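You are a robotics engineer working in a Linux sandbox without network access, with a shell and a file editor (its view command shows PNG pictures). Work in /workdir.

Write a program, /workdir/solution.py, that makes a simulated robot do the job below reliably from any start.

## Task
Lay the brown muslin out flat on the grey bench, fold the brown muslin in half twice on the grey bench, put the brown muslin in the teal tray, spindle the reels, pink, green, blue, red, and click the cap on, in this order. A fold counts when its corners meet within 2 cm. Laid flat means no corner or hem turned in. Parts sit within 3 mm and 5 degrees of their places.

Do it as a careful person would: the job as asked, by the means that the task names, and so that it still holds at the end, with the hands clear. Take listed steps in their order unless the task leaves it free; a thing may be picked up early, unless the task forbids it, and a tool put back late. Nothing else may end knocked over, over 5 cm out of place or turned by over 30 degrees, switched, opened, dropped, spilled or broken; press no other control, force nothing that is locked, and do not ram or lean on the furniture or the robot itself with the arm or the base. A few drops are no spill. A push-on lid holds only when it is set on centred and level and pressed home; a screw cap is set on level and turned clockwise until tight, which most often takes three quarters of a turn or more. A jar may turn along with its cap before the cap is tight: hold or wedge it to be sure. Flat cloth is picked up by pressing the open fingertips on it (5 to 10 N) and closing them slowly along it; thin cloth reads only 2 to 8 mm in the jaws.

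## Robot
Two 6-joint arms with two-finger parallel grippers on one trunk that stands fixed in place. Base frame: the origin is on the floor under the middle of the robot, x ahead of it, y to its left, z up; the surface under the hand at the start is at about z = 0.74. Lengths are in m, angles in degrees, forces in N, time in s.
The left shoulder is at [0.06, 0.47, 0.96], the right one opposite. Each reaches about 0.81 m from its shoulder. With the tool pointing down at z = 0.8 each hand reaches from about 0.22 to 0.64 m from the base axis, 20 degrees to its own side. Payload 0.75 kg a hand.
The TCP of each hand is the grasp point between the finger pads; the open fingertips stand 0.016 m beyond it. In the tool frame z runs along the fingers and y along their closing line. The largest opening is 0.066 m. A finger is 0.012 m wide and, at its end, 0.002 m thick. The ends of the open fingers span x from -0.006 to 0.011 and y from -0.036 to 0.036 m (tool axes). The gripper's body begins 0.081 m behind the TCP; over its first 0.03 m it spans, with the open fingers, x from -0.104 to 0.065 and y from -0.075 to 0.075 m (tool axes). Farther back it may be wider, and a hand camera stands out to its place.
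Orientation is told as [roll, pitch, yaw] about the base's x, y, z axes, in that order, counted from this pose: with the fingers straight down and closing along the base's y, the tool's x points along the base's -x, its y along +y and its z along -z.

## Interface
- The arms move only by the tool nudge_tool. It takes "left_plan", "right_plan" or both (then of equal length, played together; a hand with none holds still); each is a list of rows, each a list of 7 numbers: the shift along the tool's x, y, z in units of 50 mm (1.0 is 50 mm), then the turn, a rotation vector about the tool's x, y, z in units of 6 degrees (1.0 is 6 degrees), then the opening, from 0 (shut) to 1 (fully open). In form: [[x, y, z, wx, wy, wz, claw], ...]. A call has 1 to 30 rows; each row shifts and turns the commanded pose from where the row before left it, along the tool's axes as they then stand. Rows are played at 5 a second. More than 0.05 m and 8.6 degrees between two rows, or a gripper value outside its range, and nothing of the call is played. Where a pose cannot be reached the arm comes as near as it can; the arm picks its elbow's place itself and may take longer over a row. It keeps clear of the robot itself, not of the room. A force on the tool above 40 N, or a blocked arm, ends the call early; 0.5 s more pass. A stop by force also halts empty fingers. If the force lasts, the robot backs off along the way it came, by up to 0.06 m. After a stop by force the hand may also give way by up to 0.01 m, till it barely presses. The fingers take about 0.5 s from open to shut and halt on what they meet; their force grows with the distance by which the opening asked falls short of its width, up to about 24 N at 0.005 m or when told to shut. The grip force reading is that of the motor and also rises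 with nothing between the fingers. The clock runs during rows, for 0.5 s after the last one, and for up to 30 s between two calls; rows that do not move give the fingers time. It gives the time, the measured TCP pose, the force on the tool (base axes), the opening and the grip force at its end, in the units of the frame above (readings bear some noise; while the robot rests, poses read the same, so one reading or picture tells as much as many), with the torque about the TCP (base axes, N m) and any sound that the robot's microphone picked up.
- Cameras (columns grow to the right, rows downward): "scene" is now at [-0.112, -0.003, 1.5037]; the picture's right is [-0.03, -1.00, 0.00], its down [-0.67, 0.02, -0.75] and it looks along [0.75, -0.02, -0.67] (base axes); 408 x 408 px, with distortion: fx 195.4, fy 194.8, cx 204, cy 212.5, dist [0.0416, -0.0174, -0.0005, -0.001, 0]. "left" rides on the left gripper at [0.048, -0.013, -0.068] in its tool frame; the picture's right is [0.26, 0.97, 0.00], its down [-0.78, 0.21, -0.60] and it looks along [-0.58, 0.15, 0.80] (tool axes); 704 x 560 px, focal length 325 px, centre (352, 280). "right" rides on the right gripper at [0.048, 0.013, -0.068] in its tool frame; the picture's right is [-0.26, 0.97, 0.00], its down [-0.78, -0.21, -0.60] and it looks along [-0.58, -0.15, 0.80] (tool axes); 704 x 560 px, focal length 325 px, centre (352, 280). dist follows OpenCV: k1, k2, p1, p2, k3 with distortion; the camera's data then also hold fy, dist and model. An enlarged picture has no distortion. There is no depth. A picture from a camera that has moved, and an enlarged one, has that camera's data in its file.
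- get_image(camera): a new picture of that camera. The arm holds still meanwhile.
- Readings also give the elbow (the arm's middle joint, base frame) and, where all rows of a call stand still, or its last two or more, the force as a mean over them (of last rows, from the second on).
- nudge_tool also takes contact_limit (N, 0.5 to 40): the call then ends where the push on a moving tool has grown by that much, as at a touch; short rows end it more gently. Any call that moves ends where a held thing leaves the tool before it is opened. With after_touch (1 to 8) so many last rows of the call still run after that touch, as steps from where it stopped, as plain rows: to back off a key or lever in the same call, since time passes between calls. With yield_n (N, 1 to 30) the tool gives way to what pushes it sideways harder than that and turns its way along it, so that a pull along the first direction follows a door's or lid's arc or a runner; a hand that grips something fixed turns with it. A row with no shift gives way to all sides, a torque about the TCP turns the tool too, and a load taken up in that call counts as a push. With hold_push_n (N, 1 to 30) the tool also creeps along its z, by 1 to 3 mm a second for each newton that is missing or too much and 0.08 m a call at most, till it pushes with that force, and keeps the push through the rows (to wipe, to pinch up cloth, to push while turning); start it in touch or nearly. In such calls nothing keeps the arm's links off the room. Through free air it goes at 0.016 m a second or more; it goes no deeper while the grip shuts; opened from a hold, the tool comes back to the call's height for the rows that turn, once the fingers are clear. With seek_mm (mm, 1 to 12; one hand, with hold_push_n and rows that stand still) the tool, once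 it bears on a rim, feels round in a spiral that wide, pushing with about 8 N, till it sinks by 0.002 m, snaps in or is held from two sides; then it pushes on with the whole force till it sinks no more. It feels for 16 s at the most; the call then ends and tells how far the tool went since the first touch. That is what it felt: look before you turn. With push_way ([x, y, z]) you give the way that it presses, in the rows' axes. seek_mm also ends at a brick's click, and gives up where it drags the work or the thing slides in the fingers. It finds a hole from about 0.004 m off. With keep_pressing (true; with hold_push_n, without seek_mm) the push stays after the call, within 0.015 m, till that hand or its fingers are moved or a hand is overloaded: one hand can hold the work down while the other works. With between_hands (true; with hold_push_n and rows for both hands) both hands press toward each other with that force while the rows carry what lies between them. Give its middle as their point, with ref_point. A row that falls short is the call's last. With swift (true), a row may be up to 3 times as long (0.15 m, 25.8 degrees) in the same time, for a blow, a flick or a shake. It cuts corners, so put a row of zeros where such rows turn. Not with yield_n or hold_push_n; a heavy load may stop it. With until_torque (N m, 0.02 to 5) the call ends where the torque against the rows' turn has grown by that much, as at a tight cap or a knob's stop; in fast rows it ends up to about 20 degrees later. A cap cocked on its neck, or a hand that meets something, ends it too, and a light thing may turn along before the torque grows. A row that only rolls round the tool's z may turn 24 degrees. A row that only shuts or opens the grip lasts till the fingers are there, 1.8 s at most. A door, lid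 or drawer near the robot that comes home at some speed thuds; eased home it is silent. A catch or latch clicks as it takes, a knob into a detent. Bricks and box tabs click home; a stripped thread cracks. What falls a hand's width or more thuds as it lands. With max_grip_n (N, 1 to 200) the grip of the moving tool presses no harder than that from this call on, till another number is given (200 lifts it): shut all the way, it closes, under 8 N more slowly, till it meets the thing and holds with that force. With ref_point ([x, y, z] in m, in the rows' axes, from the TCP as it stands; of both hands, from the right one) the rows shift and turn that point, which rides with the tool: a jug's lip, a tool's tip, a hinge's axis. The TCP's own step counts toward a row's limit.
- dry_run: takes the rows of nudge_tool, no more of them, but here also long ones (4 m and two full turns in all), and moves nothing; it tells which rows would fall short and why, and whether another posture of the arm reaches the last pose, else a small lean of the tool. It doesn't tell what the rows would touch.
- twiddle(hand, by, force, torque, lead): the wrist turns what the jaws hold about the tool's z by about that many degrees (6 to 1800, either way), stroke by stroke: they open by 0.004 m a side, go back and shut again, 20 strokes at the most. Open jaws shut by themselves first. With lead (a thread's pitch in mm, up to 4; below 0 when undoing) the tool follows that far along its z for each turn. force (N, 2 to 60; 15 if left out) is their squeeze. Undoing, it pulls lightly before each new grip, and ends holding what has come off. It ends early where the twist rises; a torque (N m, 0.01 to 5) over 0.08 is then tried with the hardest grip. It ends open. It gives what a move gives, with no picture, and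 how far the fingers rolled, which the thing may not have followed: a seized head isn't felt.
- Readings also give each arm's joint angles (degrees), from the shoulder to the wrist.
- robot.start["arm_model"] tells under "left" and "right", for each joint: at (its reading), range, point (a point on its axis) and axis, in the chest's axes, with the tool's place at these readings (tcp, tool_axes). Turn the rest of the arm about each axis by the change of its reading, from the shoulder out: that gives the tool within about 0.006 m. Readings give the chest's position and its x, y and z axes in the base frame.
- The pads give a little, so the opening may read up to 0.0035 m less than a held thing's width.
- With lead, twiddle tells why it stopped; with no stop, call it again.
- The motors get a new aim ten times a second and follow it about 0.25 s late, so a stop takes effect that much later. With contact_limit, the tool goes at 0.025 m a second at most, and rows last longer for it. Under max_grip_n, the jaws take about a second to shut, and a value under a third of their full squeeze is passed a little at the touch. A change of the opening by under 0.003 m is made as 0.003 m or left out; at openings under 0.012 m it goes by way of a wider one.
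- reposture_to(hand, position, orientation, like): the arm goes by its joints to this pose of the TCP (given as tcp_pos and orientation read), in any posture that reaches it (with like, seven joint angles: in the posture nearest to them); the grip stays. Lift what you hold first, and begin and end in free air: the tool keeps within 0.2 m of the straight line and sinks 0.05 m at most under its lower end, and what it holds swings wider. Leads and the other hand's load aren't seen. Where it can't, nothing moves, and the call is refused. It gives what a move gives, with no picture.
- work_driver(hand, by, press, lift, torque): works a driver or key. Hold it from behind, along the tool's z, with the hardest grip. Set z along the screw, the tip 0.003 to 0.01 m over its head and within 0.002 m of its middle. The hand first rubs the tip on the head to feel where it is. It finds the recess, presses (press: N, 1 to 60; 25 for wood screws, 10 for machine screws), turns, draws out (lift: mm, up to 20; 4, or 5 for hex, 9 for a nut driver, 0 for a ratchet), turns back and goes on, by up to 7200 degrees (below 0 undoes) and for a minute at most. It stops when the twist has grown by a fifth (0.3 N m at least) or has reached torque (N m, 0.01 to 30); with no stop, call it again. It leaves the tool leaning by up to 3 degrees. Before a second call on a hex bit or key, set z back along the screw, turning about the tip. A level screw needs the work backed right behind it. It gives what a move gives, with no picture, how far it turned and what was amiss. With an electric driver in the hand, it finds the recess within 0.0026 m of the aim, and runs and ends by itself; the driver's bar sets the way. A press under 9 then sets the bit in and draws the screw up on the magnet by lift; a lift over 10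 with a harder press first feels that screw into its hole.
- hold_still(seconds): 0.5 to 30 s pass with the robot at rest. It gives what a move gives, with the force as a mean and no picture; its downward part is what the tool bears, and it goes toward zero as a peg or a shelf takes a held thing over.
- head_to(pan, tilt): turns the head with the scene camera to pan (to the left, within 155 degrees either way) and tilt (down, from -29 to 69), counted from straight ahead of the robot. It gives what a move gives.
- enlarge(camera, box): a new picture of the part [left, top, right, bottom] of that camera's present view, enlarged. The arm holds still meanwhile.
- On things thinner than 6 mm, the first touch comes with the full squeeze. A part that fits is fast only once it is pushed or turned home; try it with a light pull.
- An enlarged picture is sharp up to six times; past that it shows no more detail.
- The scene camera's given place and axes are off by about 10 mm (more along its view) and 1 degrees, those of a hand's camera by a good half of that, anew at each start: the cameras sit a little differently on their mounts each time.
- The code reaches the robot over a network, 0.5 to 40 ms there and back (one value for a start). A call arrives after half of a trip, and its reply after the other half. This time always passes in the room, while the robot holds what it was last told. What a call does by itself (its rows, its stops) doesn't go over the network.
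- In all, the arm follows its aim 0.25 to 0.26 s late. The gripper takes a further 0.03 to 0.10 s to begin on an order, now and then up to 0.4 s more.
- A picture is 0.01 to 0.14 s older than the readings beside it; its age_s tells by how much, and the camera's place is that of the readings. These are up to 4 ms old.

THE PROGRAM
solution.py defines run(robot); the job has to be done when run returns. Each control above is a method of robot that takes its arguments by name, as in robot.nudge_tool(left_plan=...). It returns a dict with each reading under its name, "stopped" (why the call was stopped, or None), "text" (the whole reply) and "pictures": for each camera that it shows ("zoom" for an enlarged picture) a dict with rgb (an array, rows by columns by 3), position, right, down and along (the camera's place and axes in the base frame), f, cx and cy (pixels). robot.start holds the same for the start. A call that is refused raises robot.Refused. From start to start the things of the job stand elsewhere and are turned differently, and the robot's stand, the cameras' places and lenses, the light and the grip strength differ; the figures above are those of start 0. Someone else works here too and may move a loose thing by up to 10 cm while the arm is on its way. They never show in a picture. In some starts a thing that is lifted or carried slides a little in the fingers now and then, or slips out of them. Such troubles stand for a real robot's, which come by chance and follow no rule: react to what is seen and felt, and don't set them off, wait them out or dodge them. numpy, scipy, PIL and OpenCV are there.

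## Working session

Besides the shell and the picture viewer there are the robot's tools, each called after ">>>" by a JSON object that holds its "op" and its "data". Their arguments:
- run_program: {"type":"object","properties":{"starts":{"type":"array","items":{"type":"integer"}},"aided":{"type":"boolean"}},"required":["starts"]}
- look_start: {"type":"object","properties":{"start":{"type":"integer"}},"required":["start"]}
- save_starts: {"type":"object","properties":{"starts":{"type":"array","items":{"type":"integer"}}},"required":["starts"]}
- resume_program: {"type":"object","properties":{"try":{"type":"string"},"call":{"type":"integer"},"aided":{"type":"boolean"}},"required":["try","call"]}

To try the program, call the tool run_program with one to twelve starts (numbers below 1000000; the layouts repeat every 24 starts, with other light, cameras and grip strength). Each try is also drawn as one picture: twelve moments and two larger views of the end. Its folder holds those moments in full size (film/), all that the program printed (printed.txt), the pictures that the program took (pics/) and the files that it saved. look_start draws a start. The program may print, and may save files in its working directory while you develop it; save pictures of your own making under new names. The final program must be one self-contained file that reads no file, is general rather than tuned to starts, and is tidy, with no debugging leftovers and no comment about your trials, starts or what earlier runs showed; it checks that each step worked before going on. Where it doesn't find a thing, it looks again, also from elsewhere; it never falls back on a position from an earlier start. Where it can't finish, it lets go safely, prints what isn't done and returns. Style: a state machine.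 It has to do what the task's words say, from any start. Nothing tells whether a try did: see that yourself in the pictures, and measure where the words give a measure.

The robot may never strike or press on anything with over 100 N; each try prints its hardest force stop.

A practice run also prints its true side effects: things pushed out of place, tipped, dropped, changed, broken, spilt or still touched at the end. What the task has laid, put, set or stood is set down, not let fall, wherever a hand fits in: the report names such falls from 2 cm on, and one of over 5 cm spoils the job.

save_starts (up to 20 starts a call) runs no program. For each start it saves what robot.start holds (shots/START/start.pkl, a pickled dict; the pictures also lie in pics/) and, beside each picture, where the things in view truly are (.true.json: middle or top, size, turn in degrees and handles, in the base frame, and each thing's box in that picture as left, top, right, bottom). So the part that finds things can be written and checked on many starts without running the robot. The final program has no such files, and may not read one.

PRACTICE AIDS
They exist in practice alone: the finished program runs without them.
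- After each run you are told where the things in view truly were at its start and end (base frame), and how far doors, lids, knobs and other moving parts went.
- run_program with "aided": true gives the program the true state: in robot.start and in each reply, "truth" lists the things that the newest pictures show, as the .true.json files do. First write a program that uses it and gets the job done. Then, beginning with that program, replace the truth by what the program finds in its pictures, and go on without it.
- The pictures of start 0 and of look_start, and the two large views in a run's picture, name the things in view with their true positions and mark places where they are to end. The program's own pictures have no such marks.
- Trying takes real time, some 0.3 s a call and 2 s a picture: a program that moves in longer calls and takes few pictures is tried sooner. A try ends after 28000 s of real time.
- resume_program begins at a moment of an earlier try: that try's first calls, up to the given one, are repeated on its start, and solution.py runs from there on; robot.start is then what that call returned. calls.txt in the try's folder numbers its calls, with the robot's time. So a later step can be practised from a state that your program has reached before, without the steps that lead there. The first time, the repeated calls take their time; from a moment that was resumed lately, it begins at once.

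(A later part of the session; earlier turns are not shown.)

```bash
cd /workdir && sed -n 250,302p src/g_muslin.py; cat src/e_handling.py; cat dev/run0.py dev/debug.py
```

```text
    def put_down(self):
        """Lower whatever the hands still hold of the cloth onto the free part of the bench, and let go."""
        rig = self.rig
        holding = [h for h in HANDS if self.holds(h)]
        if holding:
            inward = np.mean([np.clip(rig.tip(h)[:2], self.place + 0.08, self.place + (0.16, 0.2)) - rig.tip(h)[:2]
                              for h in holding], 0) * (len(holding) == 1 or np.array([1, 0]))
            rig.follow({h: [reachable_pose(rig, h, at_height(rig.tip(h)[:2] + inward, z), pointing(yaw_of(rig.pose(h)[1])))
                            for z in (rig.tip(h)[2], BENCH_Z + 0.04)] for h in holding})
            self.release(holding)

    # -- spreading

    def open_further(self, sheet):
        """One step toward flat: lay the cloth flat if its near hem lies open, lay it out by any hem that shows, or open it up."""
        near_right, far_right, far_left, near_left = sheet.corners()
        hem = near_left.corner - near_right.corner
        if self.is_flat_but_near(sheet):
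            self.slide(sheet, (far_left.corner[1] + far_right.corner[1]) / 2)
        elif (sheet.share > 0.6 and norm(hem) > CLOTH_SIDE - 0.02 and abs(heading(hem) - 90) < 30
              and max(corner_doubt(near_left), corner_doubt(near_right)) < 2.5 and all(self.side_grips(sheet, FLAP).values())):
            self.lay_flat(self.side_grips(sheet, FLAP))
        elif sheet.share > 0.6 and (grips := self.plan_hem(sheet)):
            self.take_both(grips)
            self.lay_by_hem(sheet)
        elif choice := self.choose_tip(sheet, sheet.tips(), ["left"]):
            self.take_one(*choice)
            self.open_up(sheet)
        else:
            self.fetch(sheet)

    def choose_tip(self, sheet, tips, hands):
        """A hand and its grip at whichever of the tips looks most like a corner, or None."""
        choices = [(plan[0] / 3 + corner_doubt(tip) / 2 - 25 * norm(tip.point - sheet.middle) + self.chance.random(), hand, plan[1])
                   for tip in tips for hand in hands for plan in [self.plan_tip(hand, sheet, tip)] if plan]
        return min(choices, key=lambda choice: choice[0])[1:] if choices else None

    def take_one(self, hand, grip):
        if grip is None:
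            raise Trouble("the muslin is out of reach")
        self.hover({hand: grip})
        self.take(hand, grip)

    def trail(self, hand, sheet, first, last):
        """Hang the cloth up by the hand that holds it, and trail it out between two places."""
        axes = pointing(self.rig.arms[hand].heading_to((first + last) / 2))
        route = [(at_height(first + t * (last - first), BENCH_Z + up), axes) for t, up in TRAIL_ROUTE]
        self.glide({hand: (at_height((self.rig.tip(hand)[:2] + sheet.middle) / 2, BENCH_Z + 0.22), axes)})
        self.glide({hand: route[0]})
        self.carry({hand: route[1:]}, step=0.025)

    def lay_down(self, hand):


# ---------------------------------------------------------------- moves that several steps share

PARKED = {"left": (np.array([0.31, 0.50, 1.04]), pointing(0)), "right": (np.array([0.36, -0.42, 1.02]), pointing(0))}


def reachable_pose(rig, hand, tip, axes):
    """The pose with the fingertips at tip, leaned from these axes as far as the arm needs, its body clear of the bench."""
    leaned = rig.arms[hand].leaned_to_reach(np.asarray(tip, float), axes)
    if leaned is None:
        raise Trouble(f"the {hand} hand cannot reach {np.round(tip, 2)}")
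    place, _ = tip_pose(tip, leaned)
    return place + UP * max(0.008 - clearance(hand, (place, leaned), 0.0, ()), 0.0), leaned


def travel(rig, goals, height, **options):
    """Go up to that height, across, and down to the goals."""
    routes = {}
    for hand, (place, axes) in goals.items():
        here, now = rig.pose(hand)
        routes[hand] = [reachable_pose(rig, hand, at_height(p + a @ FINGERTIP, max(height, (p + a @ FINGERTIP)[2])), a)
                        for p, a in ((here, now), (place, axes))] + [(place, axes)]
    stopped = rig.follow(routes, **options)
    if stopped or any(norm(rig.pose(hand)[0] - place) > 0.025 for hand, (place, _) in goals.items()):
        raise Trouble(f"a hand did not get to its goal ({stopped or 'fell short'})")


def park(rig, hands=HANDS):
    away = [h for h in hands if norm(rig.pose(h)[0] - PARKED[h][0]) > 0.03]
    if away:
        travel(rig, {h: PARKED[h] for h in away}, 0.93, step=0.045)


def withdraw(rig):
    """Open and park both hands, by way of their joints if there is no straight way."""
    rig.set_jaws({h: np.clip(rig.opening(h) + 0.014, 0.03, FULL_OPENING) for h in HANDS})
    for hand in HANDS:
        try:
            park(rig, [hand])
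        except Trouble:
            place, axes = rig.pose(hand)
            rig.move({hand: (at_height(place, max(place[2], 0.98)), axes)})
            rig.call("reposture_to", hand=hand, position=[float(x) for x in PARKED[hand][0]], orientation=[0.0, 0.0, 0.0])
            rig.aim[hand], rig.lead[hand] = read_pose(rig.reading, hand), np.zeros(6)


def pushing_down(rig, hand, force):
    return {"hold_push_n": force, "push_way": [float(x) for x in -rig.pose(hand)[1][2]]}


def slide_tray(rig, tray, goals):
    """Take the tray by its left wall and slide it through the goals (x, y, yaw)."""
    def grip(pose, z):
        outward = perp(toward(pose[2]))
        return tip_pose(at_height(pose[:2] + outward * (TRAY_SIZE / 2 - 0.003), z), pointing(pose[2]))

    low = BENCH_Z + 0.017
    travel(rig, {"left": grip(tray, low + 0.035)}, 0.88, opening={"left": 0.028})
    rig.move({"left": grip(tray, low + 0.03)}, within=0.002)
    stopped = rig.move({"left": grip(tray, low)}, step=0.015)
    rig.set_jaws({"left": 0.0}, rows=2)
    log('  tray gripped', st(rig, 'left'))  #D
    held = not stopped and 0.002 < rig.opening("left") < 0.009
    if held:
        rig.follow({"left": [grip(goal, low) for goal in goals]}, step=0.018)
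        rig.move({"left": grip(goals[-1], low)}, step=0.015)
    rig.set_jaws({"left": 0.022})
    place, axes = rig.pose("left")
    rig.move({"left": (place + 0.06 * UP, axes)})
    park(rig)
    if not held:
        raise Trouble("the fingers missed the tray's wall")
def run(robot):
    job=Job.__new__(Job)
    if not restore(job,robot): job.__init__(robot)
    t0=job.rig.reading['time_s']
    while job.state!='done' and not STOP(job,job.rig.reading['time_s']-t0):
        try: job.step()
        except Exception: log(traceback.format_exc()); return
        checkpoint(job,job.state)
import time, pickle, traceback, os
_LOG=[None]
def log(*a):
    if _LOG[0] is None: _LOG[0]=open('log.txt','a')
    print(*a,file=_LOG[0],flush=True)
def f3(v,n=3): return np.round(np.asarray(v,float),n).tolist()
TRUTH={}
_call=Rig.call
def _logged(self,control,**k):
    r=_call(self,control,**k); self.ncall=getattr(self,'ncall',0)+1
    for t in r.get('truth') or []: TRUTH[t['name']]=t
    if r.get('stopped'): log('   STOP',self.ncall,r['stopped'][:150])
    return r
Rig.call=_logged
def st(rig,h): return f"[{rig.ncall} t{rig.reading['time_s']}] {h} tip{f3(rig.tip(h),4)} lean{angle_between(rig.pose(h)[1][:,2],-UP):.0f} F{f3(rig.force(h),1)} w{rig.opening(h)}"
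import glob as _glob, copy as _copy
def checkpoint(job,name):
    rig=job.rig; robot=rig.robot; rig.robot=None; rig.reading.pop('pictures',None)
    f=open(f'ck_{rig.ncall:04d}_{name}.pkl','wb'); _P(f).dump((dict(job.__dict__),TRUTH)); f.close(); rig.robot=robot
    open('ck.txt','a').write(f"{rig.ncall} {name} {rig.reading['time_s']} {' '.join(map(str,list(rig.reading['left_tcp_pos'])+list(rig.reading['right_tcp_pos'])))}\n")
    log('== checkpoint',rig.ncall,name,rig.reading['time_s'])
class _P(pickle.Pickler):
    def persistent_id(self,o):
        return o.__name__ if isinstance(o,type) and globals().get(o.__name__) is o and o.__module__==Trouble.__module__ else None
    def reducer_override(self,o):
        t=type(o)
        if t.__module__==Trouble.__module__ and globals().get(t.__name__) is t and not isinstance(o,(type,tuple)):
            import copyreg; return copyreg._reconstructor,(t,object,None),o.__dict__
        return NotImplemented
class _U(pickle.Unpickler):
    def persistent_load(self,n): return globals()[n]
def restore(job,robot):
    JOB[0]=job
    s=robot.start
    if s['time_s']<1: return None
    key=np.r_[s['time_s']*0.01,s['left_tcp_pos'],s['right_tcp_pos']]; c=[]
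    for f in _glob.glob('/workdir/runs/*_start'+os.getcwd().split('start')[-1].split('_')[0]+'*/ck.txt'):
        for l in open(f):
            w=l.split(); c.append((round(norm(np.array(w[2:],float)*np.r_[0.01,np.ones(6)]-key),4),-int(f.split('/')[-2][:3]),f[:-6]+f'ck_{int(w[0]):04d}_{w[1]}.pkl',w[1]))
    d,_,f,name=min(c); log('restore',f,d)
    state,T=_U(open(f,'rb')).load(); job.__dict__.update(state); TRUTH.update(T); job.rig.robot=robot
    if d>0.003:
        rig=job.rig; rig.reading.update({k:v for k,v in s.items() if k!='pictures'})
        for h in HANDS: rig.aim[h]=read_pose(s,h); rig.jaws[h]=rig.opening(h) if rig.opening(h)>0.012 else 0.0
        rig.lead={h:np.zeros(6) for h in HANDS}; rig.ncall=500
    return name
def save(name,view):
    cv2.imwrite(name+'.png',view.rgb[...,::-1]); pickle.dump((view.__dict__,dict(TRUTH)),open(name+'.pkl','wb'))
def gauge(job,p):
    job=getattr(job,'rig',job)
    B=np.array(TRUTH['small project board']['centre']); p=np.asarray(p,float)
    return (p-B)@turn(UP*np.radians(wrap(job.board[2],180))).T+np.r_[job.board[:2],B[2]]
def tcorners(job): return gauge(job,TRUTH['brown muslin']['own_corners'])
_play=Rig.play
def _checked(self,paths,**k):
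    for h,p in paths.items():
        sp=[self.arms[h].spare(a,b) for a,b,_ in p]
        if min(sp)<-1: log('   REACH',h,f3(min(sp),1),f3(p[int(np.argmin(sp))][0]))
    return _play(self,paths,**k)
Rig.play=_checked

def snap(rig,sh):
    name=f's{rig.ncall:03d}'; save(name,sh.view)
    m=TRUTH.get('brown muslin')
    log(name,'share',f3(sh.share,2),*[f"({t.corner[0]:.3f},{t.corner[1]:.3f} a{t.angle:.0f} c{t.crooked*1000:.1f} b{t.blunt*1000:.1f})" for t in sh.corners()])
    if m: log('     true',f3(tcorners(rig)),'open',m['lies_open'],'top',m['top_z'])

def peek(rig,tag,pairs=((0,1),(3,2))):
    if not TRUTH: return
    rig.call('get_image',camera='scene'); c=tcorners(rig)
    log('  ',tag,*[f3((c[a]-c[b])*1000,0) for a,b in pairs],'low',*[f3(c[b][:2]) for a,b in pairs],'top',TRUTH['brown muslin']['top_z'])

PAIRS={-1:((0,1),(3,2)),1:((0,2),(1,2),(3,2))}; JOB=[None]
```

```bash
cd /workdir && cat src/c_vision.py
```

```text
# ---------------------------------------------------------------- seeing

# Hue range (degrees), saturation range and least brightness, relative to the grey of the bench.
COLOURS = {"pink": (-28, -1, 0.17, 0.45, 0.55), "red": (-4, 14, 0.46, 0.85, 0.3), "green": (72, 125, 0.15, 0.6, 0.3),
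           "blue": (204, 232, 0.19, 0.6, 0.3), "teal": (165, 203, 0.13, 0.75, 0.15), "brown": (19, 42, 0.27, 0.85, 0.1),
           "wood": (19, 42, 0.27, 0.85, 0.25), "board": (-60, 24, 0.035, 0.17, 0.5)}


def sample(image, uv):
    """Bilinear values of the image at the pixels."""
    uv = np.asarray(uv, np.float32)
    flat = uv.reshape(len(uv), -1, 2)
    values = cv2.remap(image, flat[..., 0], flat[..., 1], cv2.INTER_LINEAR, borderMode=cv2.BORDER_REPLICATE)
    return values.reshape(uv.shape[:-1] + image.shape[2:])


def bench_grey(view):
    """The colour that the grey bench has in this picture."""
    grid = np.stack(np.meshgrid(np.arange(0.3, 0.9, 0.01), np.arange(-0.6, 0.5, 0.01)), -1).reshape(-1, 2)
    points = at_height(grid, BENCH_Z)
    colours = sample(view.rgb, view.project(points[view.sees(points)])[:, None])[:, 0].astype(float)
    low, high = np.percentile(colours.min(1), [55, 90])
    return np.median(colours[(colours.min(1) >= low) & (colours.min(1) <= high)], 0)


def hsv_of(rgb, grey):
    return cv2.cvtColor(cv2.GaussianBlur(rgb.astype(np.float32), (0, 0), 0.7) / np.float32(grey), cv2.COLOR_RGB2HSV)


def colour_mask(hsv, name):
    low, high, pale, rich, dark = COLOURS[name]
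    return (((hsv[..., 0] - low) % 360 <= high - low) & (hsv[..., 1] >= pale) & (hsv[..., 1] <= rich)
            & (hsv[..., 2] >= dark)).astype(np.uint8)


def disc(radius):
    return cv2.getStructuringElement(cv2.MORPH_ELLIPSE, (2 * radius + 1,) * 2)


def opened(mask, radius):
    return cv2.morphologyEx(mask, cv2.MORPH_OPEN, disc(radius))


def closed(mask, radius):
    return cv2.morphologyEx(mask, cv2.MORPH_CLOSE, disc(radius))


def blobs(mask, least=1):
    """The connected parts of a mask as (mask, area, centre), largest first."""
    count, labels, stats, centres = cv2.connectedComponentsWithStats(mask)
    order = sorted(range(1, count), key=lambda k: -stats[k, cv2.CC_STAT_AREA])[:12]
    return [((labels == k).astype(np.uint8), stats[k, cv2.CC_STAT_AREA], centres[k])
            for k in order if stats[k, cv2.CC_STAT_AREA] >= least]


def outline(mask):
    return max(cv2.findContours(mask, cv2.RETR_EXTERNAL, cv2.CHAIN_APPROX_NONE)[0], key=len)[:, 0]


def filled(mask, contour):
    return cv2.fillPoly(np.zeros_like(mask), [np.round(contour).astype(np.int32)], 1)


def find_edges(view, points, tangents, reach, hidden=None, image=None, falling=None):
    """Look across the projected model edges for the nearest strong step in colour.

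    Where falling is set, only a step down toward the tangent's right (seen from above) counts.
    Gives the pixels found, the unit normals there, and which of the points found one."""
    image = np.log(view.rgb.astype(np.float32) + 15) if image is None else image[..., None]
    uv = view.project(points)
    along = unit(view.project(points + 0.001 * tangents) - uv)
    normal = perp(along)
    steps = np.arange(-reach - 1, reach + 1.01, 0.5)
    line = uv[:, None] + steps[None, :, None] * normal[:, None]
    profile = sum(sample(image, line + k * along[:, None]) for k in range(-2, 3)) / 5
    profile = (profile[:, :-2] + 2 * profile[:, 1:-1] + profile[:, 2:]) / 4
    change = profile[:, 2:] - profile[:, :-2]
    strength = np.linalg.norm(change, axis=-1)
    steps = steps[2:-2]
    peaks = np.zeros_like(strength, bool)
    peaks[:, 1:-1] = (strength[:, 1:-1] >= strength[:, :-2]) & (strength[:, 1:-1] > strength[:, 2:])
    if falling is not None:
        peaks &= (change.sum(-1) < 0) | ~falling[:, None]
    best = np.clip(np.argmax(peaks * np.sqrt(strength) * np.exp(-0.7 * (steps / reach) ** 2), 1), 1, len(steps) - 2)
    before, peak, after = (strength[np.arange(len(uv)), best + k] for k in (-1, 0, 1))
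    shift = steps[best] + 0.5 * np.clip((before - after) / np.minimum(2 * (before - 2 * peak + after), -1e-9), -1, 1)
    pixels = uv + shift[:, None] * normal
    found = view.sees(points, 4) & (peak > 0.035) & peaks.any(1)
    if hidden is not None:
        found &= sample(hidden, pixels[:, None] + [[-3], [0], [3]] * normal[:, None]).max(1) == 0
    return pixels, normal, found


def faces(view, points, tangents):
    """Whether the camera stands on the outer side of these edges, which run anticlockwise."""
    return np.sum((points - view.place)[:, :2] * perp(tangents[:, :2]), 1) > 0


def tealness(view):
    levels = np.log(view.rgb.astype(np.float32) + 15)
    return 2 * (levels[..., 1] + levels[..., 2]) - 4 * levels[..., 0]


def polygon_edges(corners, z, count, inset=0.012):
    """Points along the sides of a level polygon, and the sides' directions there."""
    points, tangents = [], []
    for a, b in zip(corners, np.roll(corners, -1, 0)):
        way = unit(b - a)
        points.append(np.linspace(a + inset * way, b - inset * way, count))
        tangents.append(np.tile(way, (count, 1)))
    return at_height(np.concatenate(points), z), at_height(np.concatenate(tangents), 0.0)


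def circle_edges(centre, normal, radius, count):
    angles = np.linspace(0, 2 * np.pi, count, endpoint=False)
    spokes = at_height(np.stack([np.cos(angles), np.sin(angles)], -1), 0.0) @ turn_onto(UP, normal).T
    return centre + radius * spokes, np.cross(normal, spokes)


class Chart:
    """A level grid laid over a part of the bench: columns run along x, rows along y."""

    def __init__(self, low, high, cell):
        self.low, self.cell = np.asarray(low, float), cell
        self.shape = tuple(np.ceil((np.asarray(high) - self.low) / cell).astype(int)[::-1] + 1)

    def to_bench(self, cells):
        return self.low + np.asarray(cells, float) * self.cell

    def to_cells(self, xy):
        return (np.asarray(xy, float)[..., :2] - self.low) / self.cell

    def points(self, z):
        return at_height(self.to_bench(np.stack(np.meshgrid(*map(np.arange, self.shape[::-1])), -1)), z)

    def draw(self, view, image, z):
        """The image of that view as seen from straight above, true at the height z."""
        points = self.points(z)
        top = sample(image, view.project(points))
        top[~view.sees(points, 0)] = 0
        return top


def best_rectangle(chart, score, size, yaws, allowed=True):
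    """Middle and yaw of the rectangle of that size that gathers the most score inside and the least around it."""
    best, half = (-np.inf, None), int(np.ceil((norm(size) / 2 + 0.03) / chart.cell))
    for yaw in yaws:
        inside, around = (cv2.fillPoly(np.zeros((2 * half + 1,) * 2, np.float32), [np.round(
            rectangle((half, half), (size + grow) / chart.cell, yaw)).astype(np.int32)], 1) for grow in (0, 0.03))
        fit = np.where(allowed, cv2.filter2D(np.float32(score), -1, 2 * inside - around, borderType=0), -np.inf)
        if fit.max() > best[0]:
            best = fit.max(), np.r_[chart.to_bench(np.unravel_index(fit.argmax(), fit.shape)[::-1]), yaw]
    return best[1]


def guess_tray(view):
    """Middle and yaw of the tray, roughly."""
    chart = Chart((0.15, -0.2), (0.9, 0.8), 0.004)
    hsv = chart.draw(view, hsv_of(view.rgb, bench_grey(view)), BENCH_Z + TRAY_HEIGHT)
    teal = colour_mask(hsv, "teal")
    if teal.sum() * chart.cell ** 2 < 0.15 * TRAY_SIZE ** 2:
        raise Trouble("the tray is not in sight")
    grey = (hsv[..., 2] > 0.6) & (hsv[..., 1] < 0.1)
    return best_rectangle(chart, teal - 1.0 * grey, np.full(2, TRAY_SIZE), np.arange(-45, 45, 2.0))


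def tray_edges(tray):
    return polygon_edges(rectangle(tray[:2], np.full(2, TRAY_SIZE), tray[2]), BENCH_Z + TRAY_HEIGHT, 10, 0.025)


def find_tray(view):
    """Middle and yaw of the tray, by the rims of the walls whose inside shows."""
    tray, image = guess_tray(view), tealness(view)
    for reach in (8, 4, 2):
        points, tangents = tray_edges(tray)
        inner = ~faces(view, points, tangents)
        uv, across, found = find_edges(view, points, tangents, reach, None, image, inner)
        spread, start = np.array([0.01, 0.01, 3.0]), tray
        tray = least_squares(lambda x: np.r_[np.sum((view.project(tray_edges(x)[0]) - uv) * across, 1)[found & inner],
                                             (x - start) / spread], start, x_scale=spread, loss="soft_l1").x
    return np.r_[tray[:2], wrap(tray[2], 90)]


def find_reel_hole(view, hsv, name, near=None, within=None):
    """The pixel of the hole in the top of the reel of that colour, or None."""
    for mask, area, centre in blobs(closed(opened(colour_mask(hsv, name), 1), 1), 30):
        spot = view.on_level(centre, BOARD_Z + REEL_HEIGHT) if near is None else near
        if view.ray(centre)[2] > -0.1 and near is None:
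            continue
        radius = REEL_RADIUS[name] * view.focal[0] / view.depth(spot)
        if not 0.3 < area / (np.pi * radius ** 2) < 2.6 or (near is None and not on_bench(spot)):
            continue
        if near is not None and norm(view.project(near) - centre) > within * radius / REEL_RADIUS[name]:
            continue
        body = cv2.erode(filled(mask, outline(mask)), disc(1))
        face = np.percentile(hsv[..., 2][mask > 0], 70)
        for hole, size, middle in blobs(body & (hsv[..., 2] < 0.55 * face), 3):
            ring = (cv2.dilate(hole, disc(max(3, int(radius / 5)))) > 0) & (cv2.dilate(hole, disc(2)) == 0)
            if 0.005 < size / (np.pi * radius ** 2) < 0.1 and np.mean(hsv[..., 2][ring] > 0.75 * face) > 0.9:
                rows, columns = np.nonzero(cv2.dilate(hole, disc(2)))
                weight = np.clip(0.85 - hsv[rows, columns, 2] / face, 0, 0.35)
                return np.array([columns @ weight, rows @ weight]) / weight.sum()
    return None


def guess_reels(view):
    """Where the reels lie, roughly, by their colours."""
    hsv, places = hsv_of(view.rgb, bench_grey(view)), {}
    for name, radius in REEL_RADIUS.items():
        for _, area, centre in blobs(closed(opened(colour_mask(hsv, name), 1), 1), 12):
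            spot = view.on_level(centre, BOARD_Z + REEL_HEIGHT / 2)
            if on_bench(spot) and 0.3 < area / (np.pi * (radius * view.focal[0] / view.depth(spot)) ** 2) < 2.6:
                places.setdefault(name, spot)
    return places


def on_bench(point):
    """Whether a point lies on the part of the bench where the things of the job can be."""
    return 0.18 < point[0] < 0.85 and -0.65 < point[1] < 0.65


def guess_spindle(view, board):
    """Where the spindle stands, roughly: its foot is the dark disc on the board."""
    chart = Chart(board[:2] - 0.22, board[:2] + 0.22, 0.002)
    hsv = chart.draw(view, hsv_of(view.rgb, bench_grey(view)), BOARD_Z + 0.008)
    on_board = filled(np.zeros(chart.shape, np.uint8), chart.to_cells(rectangle(board[:2], BOARD_SIZE, board[2])))
    dark = ((hsv[..., 2] < 0.5) & (hsv[..., 1] < 0.25)).astype(np.float32) * on_board
    foot = disc(round(SPINDLE_FOOT_RADIUS / chart.cell)).astype(np.float32)
    fit = cv2.filter2D(dark, -1, foot / foot.sum(), borderType=0)
    if fit.max() < 0.3:
        raise Trouble("the spindle is not in sight")
    return chart.to_bench(np.unravel_index(fit.argmax(), fit.shape)[::-1])


def fit_line(points):
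    """A point on the line through the points, and its direction from the first toward the last."""
    way = np.linalg.svd(points - points.mean(0), full_matrices=False)[2][0]
    return points.mean(0), way * np.sign(way @ (points[-1] - points[0]))


def meeting_point(first, second):
    (a, u), (b, v) = first, second
    return a + u * ((b - a) @ perp(v)) / (u @ perp(v) + 1e-9)


Tip = namedtuple("Tip", "index point inward angle crooked blunt corner")


class Sheet:
    """The outline of the muslin on the bench, as one picture shows it."""

    STEP = 0.002

    def __init__(self, view, chart, near, least, floor=0.0):
        self.view, self.chart = view, chart
        hsv = chart.draw(view, hsv_of(view.rgb, view.grey), BENCH_Z + floor + 0.002)
        parts = blobs(closed(opened(colour_mask(hsv, "brown"), 1), 2), least / chart.cell ** 2)
        parts = [part for part in parts if np.median(hsv[..., 1][part[0] > 0]) < 0.64]
        if not parts:
            raise Trouble("the muslin is not in sight")
        mask = min(parts, key=lambda part: norm(chart.to_bench(part[2]) - near[:2]) / np.sqrt(part[1]))[0]
        self.mask = filled(mask, outline(mask))
        self.share = self.mask.sum() * (chart.cell / CLOTH_SIDE) ** 2
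        self.middle = chart.to_bench(np.argwhere(self.mask).mean(0)[::-1])
        self.depth = cv2.distanceTransform(np.pad(self.mask, 1), cv2.DIST_L2, 5) * chart.cell
        edge = chart.to_bench(outline(self.mask)[::-1])
        edge = sum(np.roll(edge, k, 0) for k in (-1, 0, 1)) / 3
        run = np.r_[0, np.cumsum(np.linalg.norm(np.diff(edge, axis=0), axis=1))]
        self.edge = np.stack([np.interp(np.arange(0, run[-1], self.STEP), run, edge[:, k]) for k in (0, 1)], -1)

    def inside(self, points):
        """How far inside the outline the points lie; 0 outside."""
        return sample(self.depth, self.chart.to_cells(points).reshape(len(points), -1, 2) + 1).reshape(points.shape[:-1])

    def arc(self, first, last):
        """The outline between two of its points, anticlockwise."""
        return self.edge[np.arange(first, first + (last - first) % len(self.edge) + 1) % len(self.edge)]

    def beside(self, index, run):
        """The point of the outline that far anticlockwise from one of its points."""
        return self.edge[(index + round(run / self.STEP)) % len(self.edge)]

    def tip_at(self, index, span=0.05):
        """The shape of the outline round one of its points; blunt is how far it falls short of a sharp corner."""
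        count = round(span / self.STEP)
        sides = self.arc(index + count // 5, index + count), self.arc(index - count, index - count // 5)[::-1]
        lines = [fit_line(side) for side in sides]
        corner = meeting_point(*lines)
        crooked = max(np.abs((side - point) @ perp(way)).max() for side, (point, way) in zip(sides, lines))
        inward = unit(perp(lines[0][1] - lines[1][1]))
        return Tip(index, self.edge[index], inward, (heading(lines[1][1]) - heading(lines[0][1])) % 360, crooked,
                   np.linalg.norm(self.edge - corner, axis=1).min() * (self.inside(corner[None])[0] == 0), corner)

    def tip_toward(self, degrees, span=0.05):
        return self.tip_at(int(np.argmax(self.edge @ toward(degrees))), span)

    def tips(self, span=0.04):
        """The places where the outline juts out."""
        count = round(span / self.STEP)
        ahead, behind = (unit(np.roll(self.edge, k, 0) - self.edge) for k in (-count, count))
        angles = np.degrees(np.arctan2(np.sum(perp(ahead) * behind, 1), np.sum(ahead * behind, 1))) % 360
        sharpest = np.min([np.roll(angles, k) for k in range(-count // 2, count // 2 + 1)], 0)
        return [self.tip_at(i, 1.25 * span) for i in np.nonzero((angles < 145) & (angles <= sharpest))[0]]

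    def corners(self, span=0.05):
        """The near right, far right, far left and near left corner of a roughly rectangular outline."""
        yaw = wrap(cv2.minAreaRect(np.float32(self.edge))[2], 90)
        return [self.tip_toward(yaw + way, span) for way in (-135, -45, 45, 135)]

    def edge_shift(self, point, inward, least, most):
        """How far an edge lies from that point, judged by its parts from least to most to both sides of it."""
        aside, depth = np.abs((self.edge - point) @ perp(inward)), (self.edge - point) @ inward
        near = (aside >= least) & (aside < most) & (np.abs(depth) < 0.025)
        if near.sum() * self.STEP < most - least:
            raise Trouble("the muslin's edge is not where it was seen")
        return np.percentile(depth[near], 70) * inward

    def pinch_spot(self, target, yaw, opening, margin=0.005):
        """The spot nearest to the target where both open fingertips stand on the cloth, or None."""
        spots = target + np.stack(np.meshgrid(*[np.arange(-0.08, 0.08, 0.002)] * 2), -1).reshape(-1, 2)
        pads = [a * FINGERTIP_HALF_WIDTH * toward(yaw) + b * (opening / 2 + 0.001) * perp(toward(yaw))
                for a in (1, -1) for b in (1, 0, -1)]
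        spots = spots[np.min([self.inside(spots + pad) for pad in pads], 0) >= margin]
        return spots[np.argmin(np.linalg.norm(spots - target, axis=1))] if len(spots) else None

    def straddle_spot(self, tip, yaw, opening, bite):
        """The spot where the open fingertips stand on the bench with a tip between them, or None.

        bite is how far a square corner would stick out beyond the fingers."""
        inward = toward(yaw) * np.sign(toward(yaw) @ tip.inward)
        along, across = np.arange(-0.012, 0.05, 0.001), np.arange(-0.042, 0.042, 0.001)
        cloth = self.inside(tip.point + along[:, None, None] * inward + across[:, None] * perp(inward)) > self.chart.cell / 2
        row = int(np.searchsorted(np.cumsum(cloth.sum(1)) * 1e-6, bite ** 2))
        if not 12 < row < 46:
            return None
        taken, band = across[cloth[row]], across[cloth[row - 6:row + 7].any(0)]
        spare = (opening - np.ptp(band)) / 2 - 0.003
        if spare < 0:
            return None
        middle = (band[0] + band[-1]) / 2
        return tip.point + along[row] * inward + np.clip(taken.mean(), middle - spare / 2, middle + spare / 2) * perp(inward)


def corner_doubt(tip):
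    """Near 0 for a tip that looks like a square corner lying flat."""
    return min(abs(tip.angle - 90) / 25, 2.0) + min(tip.crooked / 0.004, 1.5) + min(tip.blunt / 0.008, 1.5)


def is_square(tip):
    return abs(tip.angle - 90) < 17 and tip.crooked < 0.004 and tip.blunt < 0.008
```

```bash
cd /workdir && cat src/h_spindle.py
```

```text
# ---------------------------------------------------------------- the spindle

PAD = np.array([0.003, 0.0, 0.009])     # middle of the part of the fingers that grips, tool frame
ABOVE_ROD = BOARD_Z + SPINDLE_HEIGHT + 0.026
CLICK_FORCE = 26.0
SETTING_LEANS = (-33.0, 40.0)           # how far the hand can lean back and forward when it sets a part down
Pick = namedtuple("Pick", "place axes opening")


def resting_lean(name, upright_lean):
    """For a part that stands upright in a hand of that lean: how it can be set down nearest to upright.

    Gives the quarter turns that it then is from upright, the hand's lean, and the rest that the part tips by itself."""
    options = []
    for quarters in (0, 1, -1, 2):
        wanted = wrap(upright_lean + 90 * quarters)
        lean = np.clip(wanted, *SETTING_LEANS)
        options.append((abs(wanted - lean) > 28, abs(quarters) % (4 if name == "cap" else 2), abs(wanted - lean), lean))
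    _, quarters, rest, lean = min(options)
    return quarters, lean, rest


def upright_lean(axis_in_hand):
    return heading([-axis_in_hand[2], -axis_in_hand[0]])


class Spindle:
    """Threading the reels on the spindle and clicking its cap on, with the right hand."""

    def __init__(self, rig, board, front, foot, places):
        self.rig, self.arm, self.board, self.front = rig, rig.arms["right"], board, front
        self.tip = at_height(foot, BOARD_Z + SPINDLE_HEIGHT)
        self.places = places        # where the loose parts were last seen
        self.threaded = []
        self.in_hand = None         # name and lie in the tool frame

    # -- the room for the hand

    def seat(self, reels):
        """The height of the top of the foot with so many reels on it."""
        return self.tip[2] - SPINDLE_HEIGHT + SPINDLE_FOOT_HEIGHT + reels * REEL_HEIGHT

    def posts(self, but=None):
        posts = [(*self.tip[:2], ROD_RADIUS, self.tip[2]), (*self.tip[:2], SPINDLE_FOOT_RADIUS, self.seat(0))]
        posts += [(*self.tip[:2], PARTS[name].radius, self.seat(k + 1)) for k, name in enumerate(self.threaded)]
        return posts + [(*place[:2], PARTS[name].radius + 0.002, place[2] + PARTS[name].height / 2 + 0.004)
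                        for name, place in self.places.items() if name != but]

    def floor(self, points):
        """The height of the board or the bench under the points."""
        local = (np.asarray(points)[..., :2] - self.board[:2]) @ np.array([toward(self.board[2]), perp(toward(self.board[2]))]).T
        return np.where(np.all(np.abs(local) < BOARD_SIZE / 2 + 0.002, -1), BOARD_Z, BENCH_Z)

    def lift_needed(self, pose, opening):
        """How far the hand has to rise from that pose to be clear of the board and the bench."""
        fingers, body = (pose[0] + points @ pose[1].T for points in hand_points("right", opening))
        return max(0.0, np.max(self.floor(fingers) + 0.002 - fingers[:, 2]), np.max(self.floor(body) + 0.008 - body[:, 2]))

    def go(self, pose, **options):
        """Travel above the rod's height; the wrist unwinds first where the short way round would pass its stop."""
        here, now = self.rig.pose("right")
        wound = [wrap(yaw_of(axes) - self.arm.heading_to(place)) for place, axes in ((here, now), pose)]
        if abs(wound[0] - wound[1]) > 130:
            middle = (here + pose[0]) / 2
            travel(self.rig, {"right": reachable_pose(self.rig, "right", at_height(middle, max(middle[2], ABOVE_ROD)),
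                                                      pointing(self.arm.heading_to(middle)))}, ABOVE_ROD, **options)
        travel(self.rig, {"right": pose}, ABOVE_ROD, **options)

    # -- looking

    def look_at(self, point, slant, far, turns):
        """A picture of the point from that far, at that slant to the fingers."""
        ahead = self.arm.heading_to(point)
        local = self.arm.mount[0] * (1, 0, 1) + far * np.array([-np.sin(np.radians(slant)), 0.0, np.cos(np.radians(slant))])
        for lean, turned in itertools.product((0, 12, 24, 36, -12), turns):
            axes = pointing(ahead + turned, lean, ahead)
            pose = point - axes @ local, axes
            if self.arm.spare(*pose) > 1 and clearance("right", pose, FULL_OPENING, self.posts()) > 0.012:
                self.go(pose, opening={"right": FULL_OPENING}, step=0.045)
                return self.look()
        raise Trouble("the hand cannot look there")

    def look(self):
        view = self.rig.look("right")
        save(f'r{self.rig.ncall:03d}', view)  #D
        return view

    def guess(self, view, name, near):
        """The patches in that view that may be the loose part."""
        hidden = np.zeros(view.rgb.shape[:2], np.uint8)
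        if name == "cap" and view.depth(self.tip) > 0.02:
            rod = Part("brown", 0.0, 0.0, ((self.seat(len(self.threaded)) - self.tip[2], 0.006), (0.003, 0.006)), ())
            hidden = filled(hidden, view.project(silhouette(view, rod, Lie(self.tip, UP))[0]))
        return [find for find in guess_part(view, PARTS[name], near, hidden) if find[1][0] > self.front - 0.015]

    def note_others(self, view, name):
        for other in self.places.keys() - {name, "cap"}:
            for _, spot in self.guess(view, other, self.places[other])[:1]:
                if norm(spot - self.places[other]) > 0.03:
                    self.places[other] = spot

    def locate(self, name):
        """How the loose part lies. It is sought where it was, and then all round the board."""
        last = self.places.get(name, at_height(self.board, BOARD_Z + 0.01))
        lookouts = [np.array([self.front + x, self.board[1] + y, last[2]]) for x in (0.06, 0.2, 0.34) for y in (-0.18, 0.0, 0.18)]
        tried = []
        for lookout in [last] * (name in self.places) + sorted(lookouts, key=lambda lookout: norm(lookout - last)):
            with contextlib.suppress(Trouble):
                view = self.look_at(lookout, 12, 0.21, (0, 45, -45, 90, -90))
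                for _, spot in self.guess(view, name, last)[:3]:
                    if all(norm(spot - other) > 0.025 for other in tried):
                        tried.append(spot)
                        lie = self.measure(name, spot, view if norm(spot - lookout) < 0.03 else None)
                        if lie:
                            self.places[name] = lie.centre
                            return lie
        raise Trouble(f"the {name} part is not in sight")

    def measure(self, name, spot, first):
        """The lie of the part that seems to be at that spot, by two pictures; None if it is not that part."""
        first = first or self.look_at(spot, 12, 0.21, (0, 45, -45, 90, -90))
        self.note_others(first, name)
        best, enough = None, 0.55
        for _, spot in self.guess(first, name, spot)[:1]:
            for turns in ((50, 90, 20), (-50, -90, -20)):
                views = [first, self.look_at(spot, 40, 0.26, turns)]
                finds = [self.guess(view, name, spot)[:1] for view in views]
                centre, miss = triangulate(views, [find[0][0] for find in finds]) if all(finds) else (None, 1.0)
                if miss < 0.008 and BENCH_Z < centre[2] < BENCH_Z + 0.06 and norm((centre - self.tip)[:2]) > 0.012:
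                    lie, agreement = find_lie(views, PARTS[name], centre)
                    if agreement > enough:
                        best, enough = (lie, views), agreement
                if enough > 0.82:
                    break
        return best and (self.orient_cap(*best) if name == "cap" else best[0])

    def orient_cap(self, lie, views):
        """The cap's axis is to point from its hole to its top."""
        cap = PARTS["cap"]
        if abs(lie.axis[2]) < 0.7:
            along = wrap(heading(lie.axis) - self.arm.heading_to(lie.centre), 180)
            other = (along - 180 * np.sign(along),) * (abs(along) > 50)
            views = views + [self.look_at(lie.centre, 45, 0.25, (along, *other, 0.6 * along, 0))]
        view = max(views, key=lambda view: abs(facing(view, lie, 1e-6)))
        sense = np.sign(facing(view, lie, 1e-6)) * (-1 if shows_hole(view, cap, lie) else 1)
        return fit_part(views, cap, Lie(lie.centre, sense * lie.axis), LOOSE, reaches=(0.002,))[0]

    def look_at_tip(self, back=0.0):
        return [self.look_at(self.tip, slant, far + back, (0,)) for slant, far in ((42, 0.16), (14, 0.125))]

    def see_tip(self):
        """Measure where the rod ends, from farther off if it is not where it was; gives the pictures."""
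        for _ in range(2):
            views = self.look_at_tip()
            guess = guess_tip(views, self.tip, 0.04)
            if guess is not None:
                lie, agreement = fit_part(views, ROD_END, Lie(guess, UP), UPRIGHT, reaches=(0.002,))
                log('   tip', f3(lie.centre, 4), f3(agreement, 2))  #D
                if agreement > 0.5:
                    self.tip = lie.centre
                    return views
            guess = guess_tip(self.look_at_tip(0.06), self.tip, 0.13)
            self.tip = self.tip if guess is None else guess
        raise Trouble("the end of the spindle is not in sight")

    def see_in_hand(self):
        """Measure how the part sits in the jaws, where it may have slid or swung."""
        (name, held), (place, axes), view = self.in_hand, self.rig.pose("right"), self.look()
        fits = []
        for slid, swung in itertools.product((0.0, 0.005, -0.005), (0.0, 0.3, -0.3)):
            guess = Lie(place + axes @ (held.centre + slid * UP), axes @ turn([0.0, swung, 0.0]) @ held.axis)
            fits.append(fit_part([view], PARTS[name], guess, GRIPPED, axes, (0.3 * PARTS[name].radius, 0.0025)))
            if fits[-1][1] > 0.88:
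                break
        lie, agreement = max(fits, key=lambda fit: fit[1])
        log('   in hand', f3(axes.T @ (lie.centre - place) * 1000, 1), f3(axes.T @ lie.axis), f3(agreement, 2), len(fits), 'was', f3(held.centre * 1000, 1))  #D
        if agreement < 0.6:
            raise Trouble(f"the {name} part does not sit well in the jaws")
        self.in_hand = name, Lie(axes.T @ (lie.centre - place), axes.T @ lie.axis)

    def top_reel(self, views, count):
        """The middle of the uppermost of so many reels on the spindle, or None if it does not lie there."""
        part = PARTS[list(REEL_RADIUS)[count - 1]]
        place = Lie(at_height(self.tip, self.seat(count) - REEL_HEIGHT / 2), UP)
        ring = circles_of(place, [(REEL_HEIGHT / 2, 0.016)], 16)[0]
        if not all(sample(part_mask(view, part), view.project(ring)[:, None]).mean() > 0.6 for view in views):
            return None
        lie, agreement = fit_part(views, part, place, LOOSE)
        log('   threaded', count, f3((lie.centre - place.centre) * 1000, 1), f3(angle_between(lie.axis, UP), 1), f3(agreement, 2))  #D
        return lie.centre if norm(lie.centre - place.centre) < 0.006 else None

    def cap_gap(self):
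        """How far the cap stands above its seat on the rod, or None if it is not on the rod."""
        views = self.look_at_tip()
        reel = self.top_reel(views, len(self.threaded))
        seat = self.tip if reel is None else reel + UP * (self.tip[2] - self.seat(len(self.threaded)) + REEL_HEIGHT / 2)
        lie, agreement = max((fit_part(views, PARTS["cap"], Lie(seat + rise * UP, UP), LOOSE, reaches=(0.004, 0.002))
                              for rise in (0.0, 0.007)), key=lambda fit: fit[1])
        log('   cap', f3((lie.centre - seat) * 1000, 1), f3(angle_between(lie.axis, UP), 1), f3(agreement, 2))  #D
        if agreement < 0.6 or norm((lie.centre - seat)[:2]) > 0.005:
            return None
        self.tip = at_height(lie.centre, self.tip[2])
        return lie.centre[2] - seat[2]

    # -- picking up and setting down

    @staticmethod
    def pick_at(name, lie, axes):
        """The hand round the part, its pads a little below the top of a standing reel, else at the middle."""
        part, standing = PARTS[name], abs(lie.axis[2]) > 0.7
        up = lie.axis * np.sign(lie.axis[2]) if standing else UP
        axes = turn_onto(UP, up) @ axes
        place = lie.centre + up * (0.0045 if standing and name != "cap" else 0.0005) - axes @ PAD
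        return Pick(place, axes, min(2 * part.radius + 0.012, FULL_OPENING))

    def plan_pick(self, name, lie):
        """The best grip on the part, and whether it can go on the spindle as it then sits in the jaws."""
        ahead, standing = self.arm.heading_to(lie.centre), abs(lie.axis[2]) > 0.7
        turns = [(turned, 0) for turned in range(-120, 121, 15)] if standing else [
            (wrap(heading(lie.axis) + way + askew - ahead), askew) for way in (0, 180) for askew in (0, 18, -18)]
        options = []
        for (turned, askew), lean, roll in itertools.product(turns, (-30, -20, -10, 0, 10, 20, 30, 38), (0, 10, -10, 20, -20)):
            pick = self.pick_at(name, lie, pointing(ahead + turned, lean) @ turn([np.radians(roll), 0.0, 0.0]))
            upright = upright_lean(pick.axes.T @ lie.axis * (1 if name == "cap" or lie.axis[2] > 0 else -1))
            quarters, _, rest = resting_lean(name, upright)
            ready = -2 < upright < 5 and roll == 0 if name == "cap" else -2 < upright < 32
            strain = abs(turned) / 90 + abs(askew) / 6 + abs(roll) / (2 if standing else 5) + abs(lean) / 15
            options.append((strain + (not ready) * (8 + 8 * quarters + rest / 8), ready, pick))
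        best = None
        for cost, ready, pick in sorted(options, key=lambda option: option[0]):
            if best and cost > best[0]:
                break
            rise = self.lift_needed(pick[:2], pick.opening)
            poses = [(pick.place + rise * UP + back, pick.axes) for back in (0.0, -0.03 * pick.axes[:, 2], 0.05 * UP)]
            if rise < 0.005 and all(self.arm.spare(*pose) > 1 for pose in poses):
                room = min(clearance("right", pose, pick.opening, self.posts(name)) for pose in poses)
                cost += 600 * rise + 400 * max(0.012 - room, 0.0)
                if room > 0.002 and (best is None or cost < best[0]):
                    best = cost, pick._replace(place=poses[0][0]), ready
        if best is None:
            raise Trouble(f"the {name} part is out of reach")
        return best[1:]

    def holds(self, name):
        return abs(self.rig.opening("right") - 2 * PARTS[name].radius + 0.001) < 0.004

    def lower(self, place, axes):
        """Come down to a pose where something may touch. The hand homes in just above it, so that it does not press."""
        return (self.rig.move({"right": (place + 0.005 * UP, axes)}, within=0.002, step=0.01)
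                or self.rig.move({"right": (place, axes)}, step=0.005))

    def pick_up(self, name):
        """Find the part and lift it; tells whether it can go on the spindle as it sits in the jaws."""
        rig, lie = self.rig, self.locate(name)
        pick, ready = self.plan_pick(name, lie)
        log('  pick', name, 'yaw', round(yaw_of(pick.axes)), 'lean', round(lean_of(pick.axes)), ready)  #D
        above = -(PARTS[name].radius * (abs(lie.axis[2]) < 0.7) + 0.026) * pick.axes[:, 2]
        self.go((pick.place + above, pick.axes), opening={"right": pick.opening})
        seen, agreement = fit_part([self.look()], PARTS[name], lie, np.r_[0.002, 0.002, 0.001, np.radians([1.5] * 3)],
                                   reaches=(0.005, 0.002))
        log('   hover', f3((seen.centre - lie.centre) * 1000, 1), f3(agreement, 2))  #D
        if agreement < 0.6:
            raise Trouble(f"the {name} part is no longer where it was seen")
        place = pick.place + seen.centre - lie.centre
        stopped = rig.move({"right": (place + 0.75 * above, pick.axes)}, within=0.0015) or self.lower(place, pick.axes)
        if stopped or norm(rig.pose("right")[0] - place) > 0.006:
            raise Trouble(f"the fingers did not get round the {name} part")
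        rig.set_jaws({"right": 0.0}, rows=3)
        log('   gripped', st(rig, 'right'))  #D
        if not self.holds(name):
            raise Trouble(f"the fingers missed the {name} part")
        place, axes = rig.pose("right")
        sense = 1 if name == "cap" or seen.axis[2] > 0 else -1
        self.in_hand = name, Lie(axes.T @ (seen.centre - place) * (1, 0, 1), unit(axes.T @ seen.axis * (sense, 0, sense)))
        self.carry([(place + 0.045 * UP, axes)], step=0.015)
        return ready

    def check_hold(self, stopped):
        name = self.in_hand[0]
        if not self.holds(name):
            raise Trouble(f"the {name} part slipped out of the fingers")
        if stopped:
            raise Trouble(f"the hand was stopped with the {name} part")

    def carry(self, route, **options):
        self.check_hold(self.rig.follow({"right": route}, **options))

    def let_go(self, rise):
        """Open the jaws and draw the hand up."""
        rig, (name, _) = self.rig, self.in_hand
        self.in_hand = None
        rig.set_jaws({"right": min(2 * PARTS[name].radius + 0.016, FULL_OPENING)}, rows=2)
        place, axes = rig.pose("right")
        rig.move({"right": (place + rise * UP, axes)}, step=0.02)

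    def set_down(self):
        """Set the part down on a free place, turned as far toward upright as the hand can."""
        rig, (name, held) = self.rig, self.in_hand
        part, lean = PARTS[name], resting_lean(name, upright_lean(held.axis))[1]
        others = [self.tip] + [place for other, place in self.places.items() if other != name]
        spots = [np.array([self.front + x, self.board[1] + y]) for x, y in ((0.12, 0.15), (0.12, 0.19), (0.12, 0.0), (0.18, -0.16))]
        spot = max(spots, key=lambda spot: min(0.14, *(norm(spot - other[:2]) for other in others)))
        options = []
        for turned in (-90, 90):
            axes = pointing(self.arm.heading_to(spot) + turned, lean)
            lowest = circles_of(Lie(np.zeros(3), axes @ held.axis), part.rims, 24)[0][:, 2].min()
            place = at_height(spot, self.floor(spot) - lowest) - axes @ held.centre
            place = place + UP * self.lift_needed((place, axes), 2 * part.radius + 0.016)
            room = clearance("right", (place, axes), 2 * part.radius + 0.016, self.posts(name))
            options.append((min(room, 0.01) - abs(wrap(yaw_of(axes) - yaw_of(rig.pose("right")[1]))) / 1e5, place, axes))
        _, place, axes = max(options, key=lambda option: option[0])
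        self.go((place + 0.03 * UP, axes))
        self.check_hold(self.lower(place, axes))
        log('   set down', name, 'lean', round(lean), st(rig, 'right'))  #D
        self.places[name] = at_height(spot, self.floor(spot) + part.height / 2)
        self.let_go(0.05)

    def put_away(self):
        """After trouble: draw the part off the rod if it is on it, and set it down."""
        try:
            if self.in_hand and self.holds(self.in_hand[0]):
                if self.off_axis() < 0.02:
                    self.back_off()
                self.set_down()
        finally:
            self.in_hand = None

    # -- putting parts on the spindle

    def pose_on_axis(self, bottom):
        """The hand's pose with the part upright over the spindle and its lower end at that height."""
        name, held = self.in_hand
        axes = pointing(self.arm.heading_to(self.tip))
        axes = turn_onto(axes @ held.axis, UP) @ axes
        return at_height(self.tip, bottom + PARTS[name].height / 2) - axes @ held.centre, axes

    def bottom(self):
        """The middle of the lower end of the part in the hand."""
        (name, held), (place, axes) = self.in_hand, self.rig.pose("right")
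        return place + axes @ (held.centre - held.axis * PARTS[name].height / 2)

    def off_axis(self):
        return norm((self.bottom() - self.tip)[:2])

    def is_on_rod(self):
        return self.bottom()[2] < self.tip[2] - 0.004 and self.off_axis() < 0.005

    def approach(self):
        """Carry the part up beside the rod's end, and then over it."""
        (here, now), (place, axes) = self.rig.pose("right"), self.pose_on_axis(self.tip[2] + 0.016)
        away = (here - place)[:2]
        beside = at_height(place[:2] + min(norm(away), 0.1) * unit(away), place[2])
        self.carry([reachable_pose(self.rig, "right", beside + now @ FINGERTIP, pointing(yaw_of(now))), (place, axes)])

    def centre_over_tip(self):
        self.see_in_hand()
        goal = self.pose_on_axis(self.tip[2] + 0.005)
        if self.arm.spare(*goal) < -2 or lean_of(goal[1]) > (15 if self.in_hand[0] == "cap" else 40):
            raise Trouble(f"the {self.in_hand[0]} part has swung round in the jaws")
        for _ in range(5):
            self.carry([goal], step=0.008)
            if self.off_axis() < 0.0008:
                break
        log('   over', f3((self.bottom() - self.tip) * 1000, 1), f3(self.arm.spare(*goal), 0))  #D

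    def feel_in(self, force):
        """Press down, feeling round for the rod's end, and on with that force until the part sinks no more."""
        rig = self.rig
        rig.set_jaws({"right": 0.0}, rows=4, seek_mm=4, **pushing_down(rig, "right", force))
        rig.aim["right"], rig.lead["right"] = read_pose(rig.reading, "right"), np.zeros(6)
        log('   felt', f3((self.bottom() - self.tip) * 1000, 1), st(rig, 'right'), [l for l in rig.reading['text'].splitlines() if not l.startswith(('left', 'right', 'chest', 'head', 'time'))])  #D
        self.check_hold(None)

    def back_off(self):
        place, axes = self.rig.pose("right")
        self.carry([(place + UP * max(self.tip[2] + 0.016 - self.bottom()[2], 0.0), axes)], step=0.012)

    def thread(self):
        """Lower the reel in the hand down the rod until it rests on those before it."""
        self.approach()
        for _ in range(3):
            self.centre_over_tip()
            self.carry([self.pose_on_axis(self.tip[2] - 0.008)], step=0.004)
            log('   entered', f3((self.bottom() - self.tip) * 1000, 1), st(self.rig, 'right'))  #D
            if not self.is_on_rod() or self.rig.force("right")[2] > 7:
                self.feel_in(6)
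            if self.is_on_rod():
                break
            self.back_off()
        else:
            raise Trouble("the reel does not go on the rod")
        seat = self.seat(len(self.threaded))
        if self.bottom()[2] > seat + 0.006:
            self.check_hold(self.lower(*self.pose_on_axis(seat + 0.001)))
        log('   seated', f3((self.bottom() - at_height(self.tip, seat)) * 1000, 1), st(self.rig, 'right'))  #D
        self.let_go(self.tip[2] + 0.015 - self.rig.tip("right")[2])

    def click_on(self):
        """Press the cap in the hand on the rod's end. It is let go only once the picture shows it there."""
        self.approach()
        for _ in range(3):
            self.centre_over_tip()
            self.feel_in(CLICK_FORCE)
            self.see_in_hand()
            log('   cap bottom', f3((self.bottom() - self.tip) * 1000, 1))  #D
            if self.is_on_rod():
                self.let_go(0.04)
                return
            self.back_off()
        raise Trouble("the cap does not go on the rod")

    def press_cap(self, gap):
        """Press the cap home with the shut fingertips."""
        rig = self.rig
        place, axes = reachable_pose(rig, "right", self.tip + UP * (gap + CAP_HEIGHT / 2 + 0.003), pointing(self.arm.heading_to(self.tip)))
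        self.go((place + 0.02 * UP, axes), opening={"right": 0.0})
        self.lower(place, axes)
        rig.set_jaws({"right": 0.0}, rows=12, **pushing_down(rig, "right", CLICK_FORCE))
        log('   pressed', st(rig, 'right'))  #D
        rig.aim["right"], rig.lead["right"] = read_pose(rig.reading, "right"), np.zeros(6)
        rig.move({"right": (place + 0.03 * UP, axes)}, step=0.015)
```

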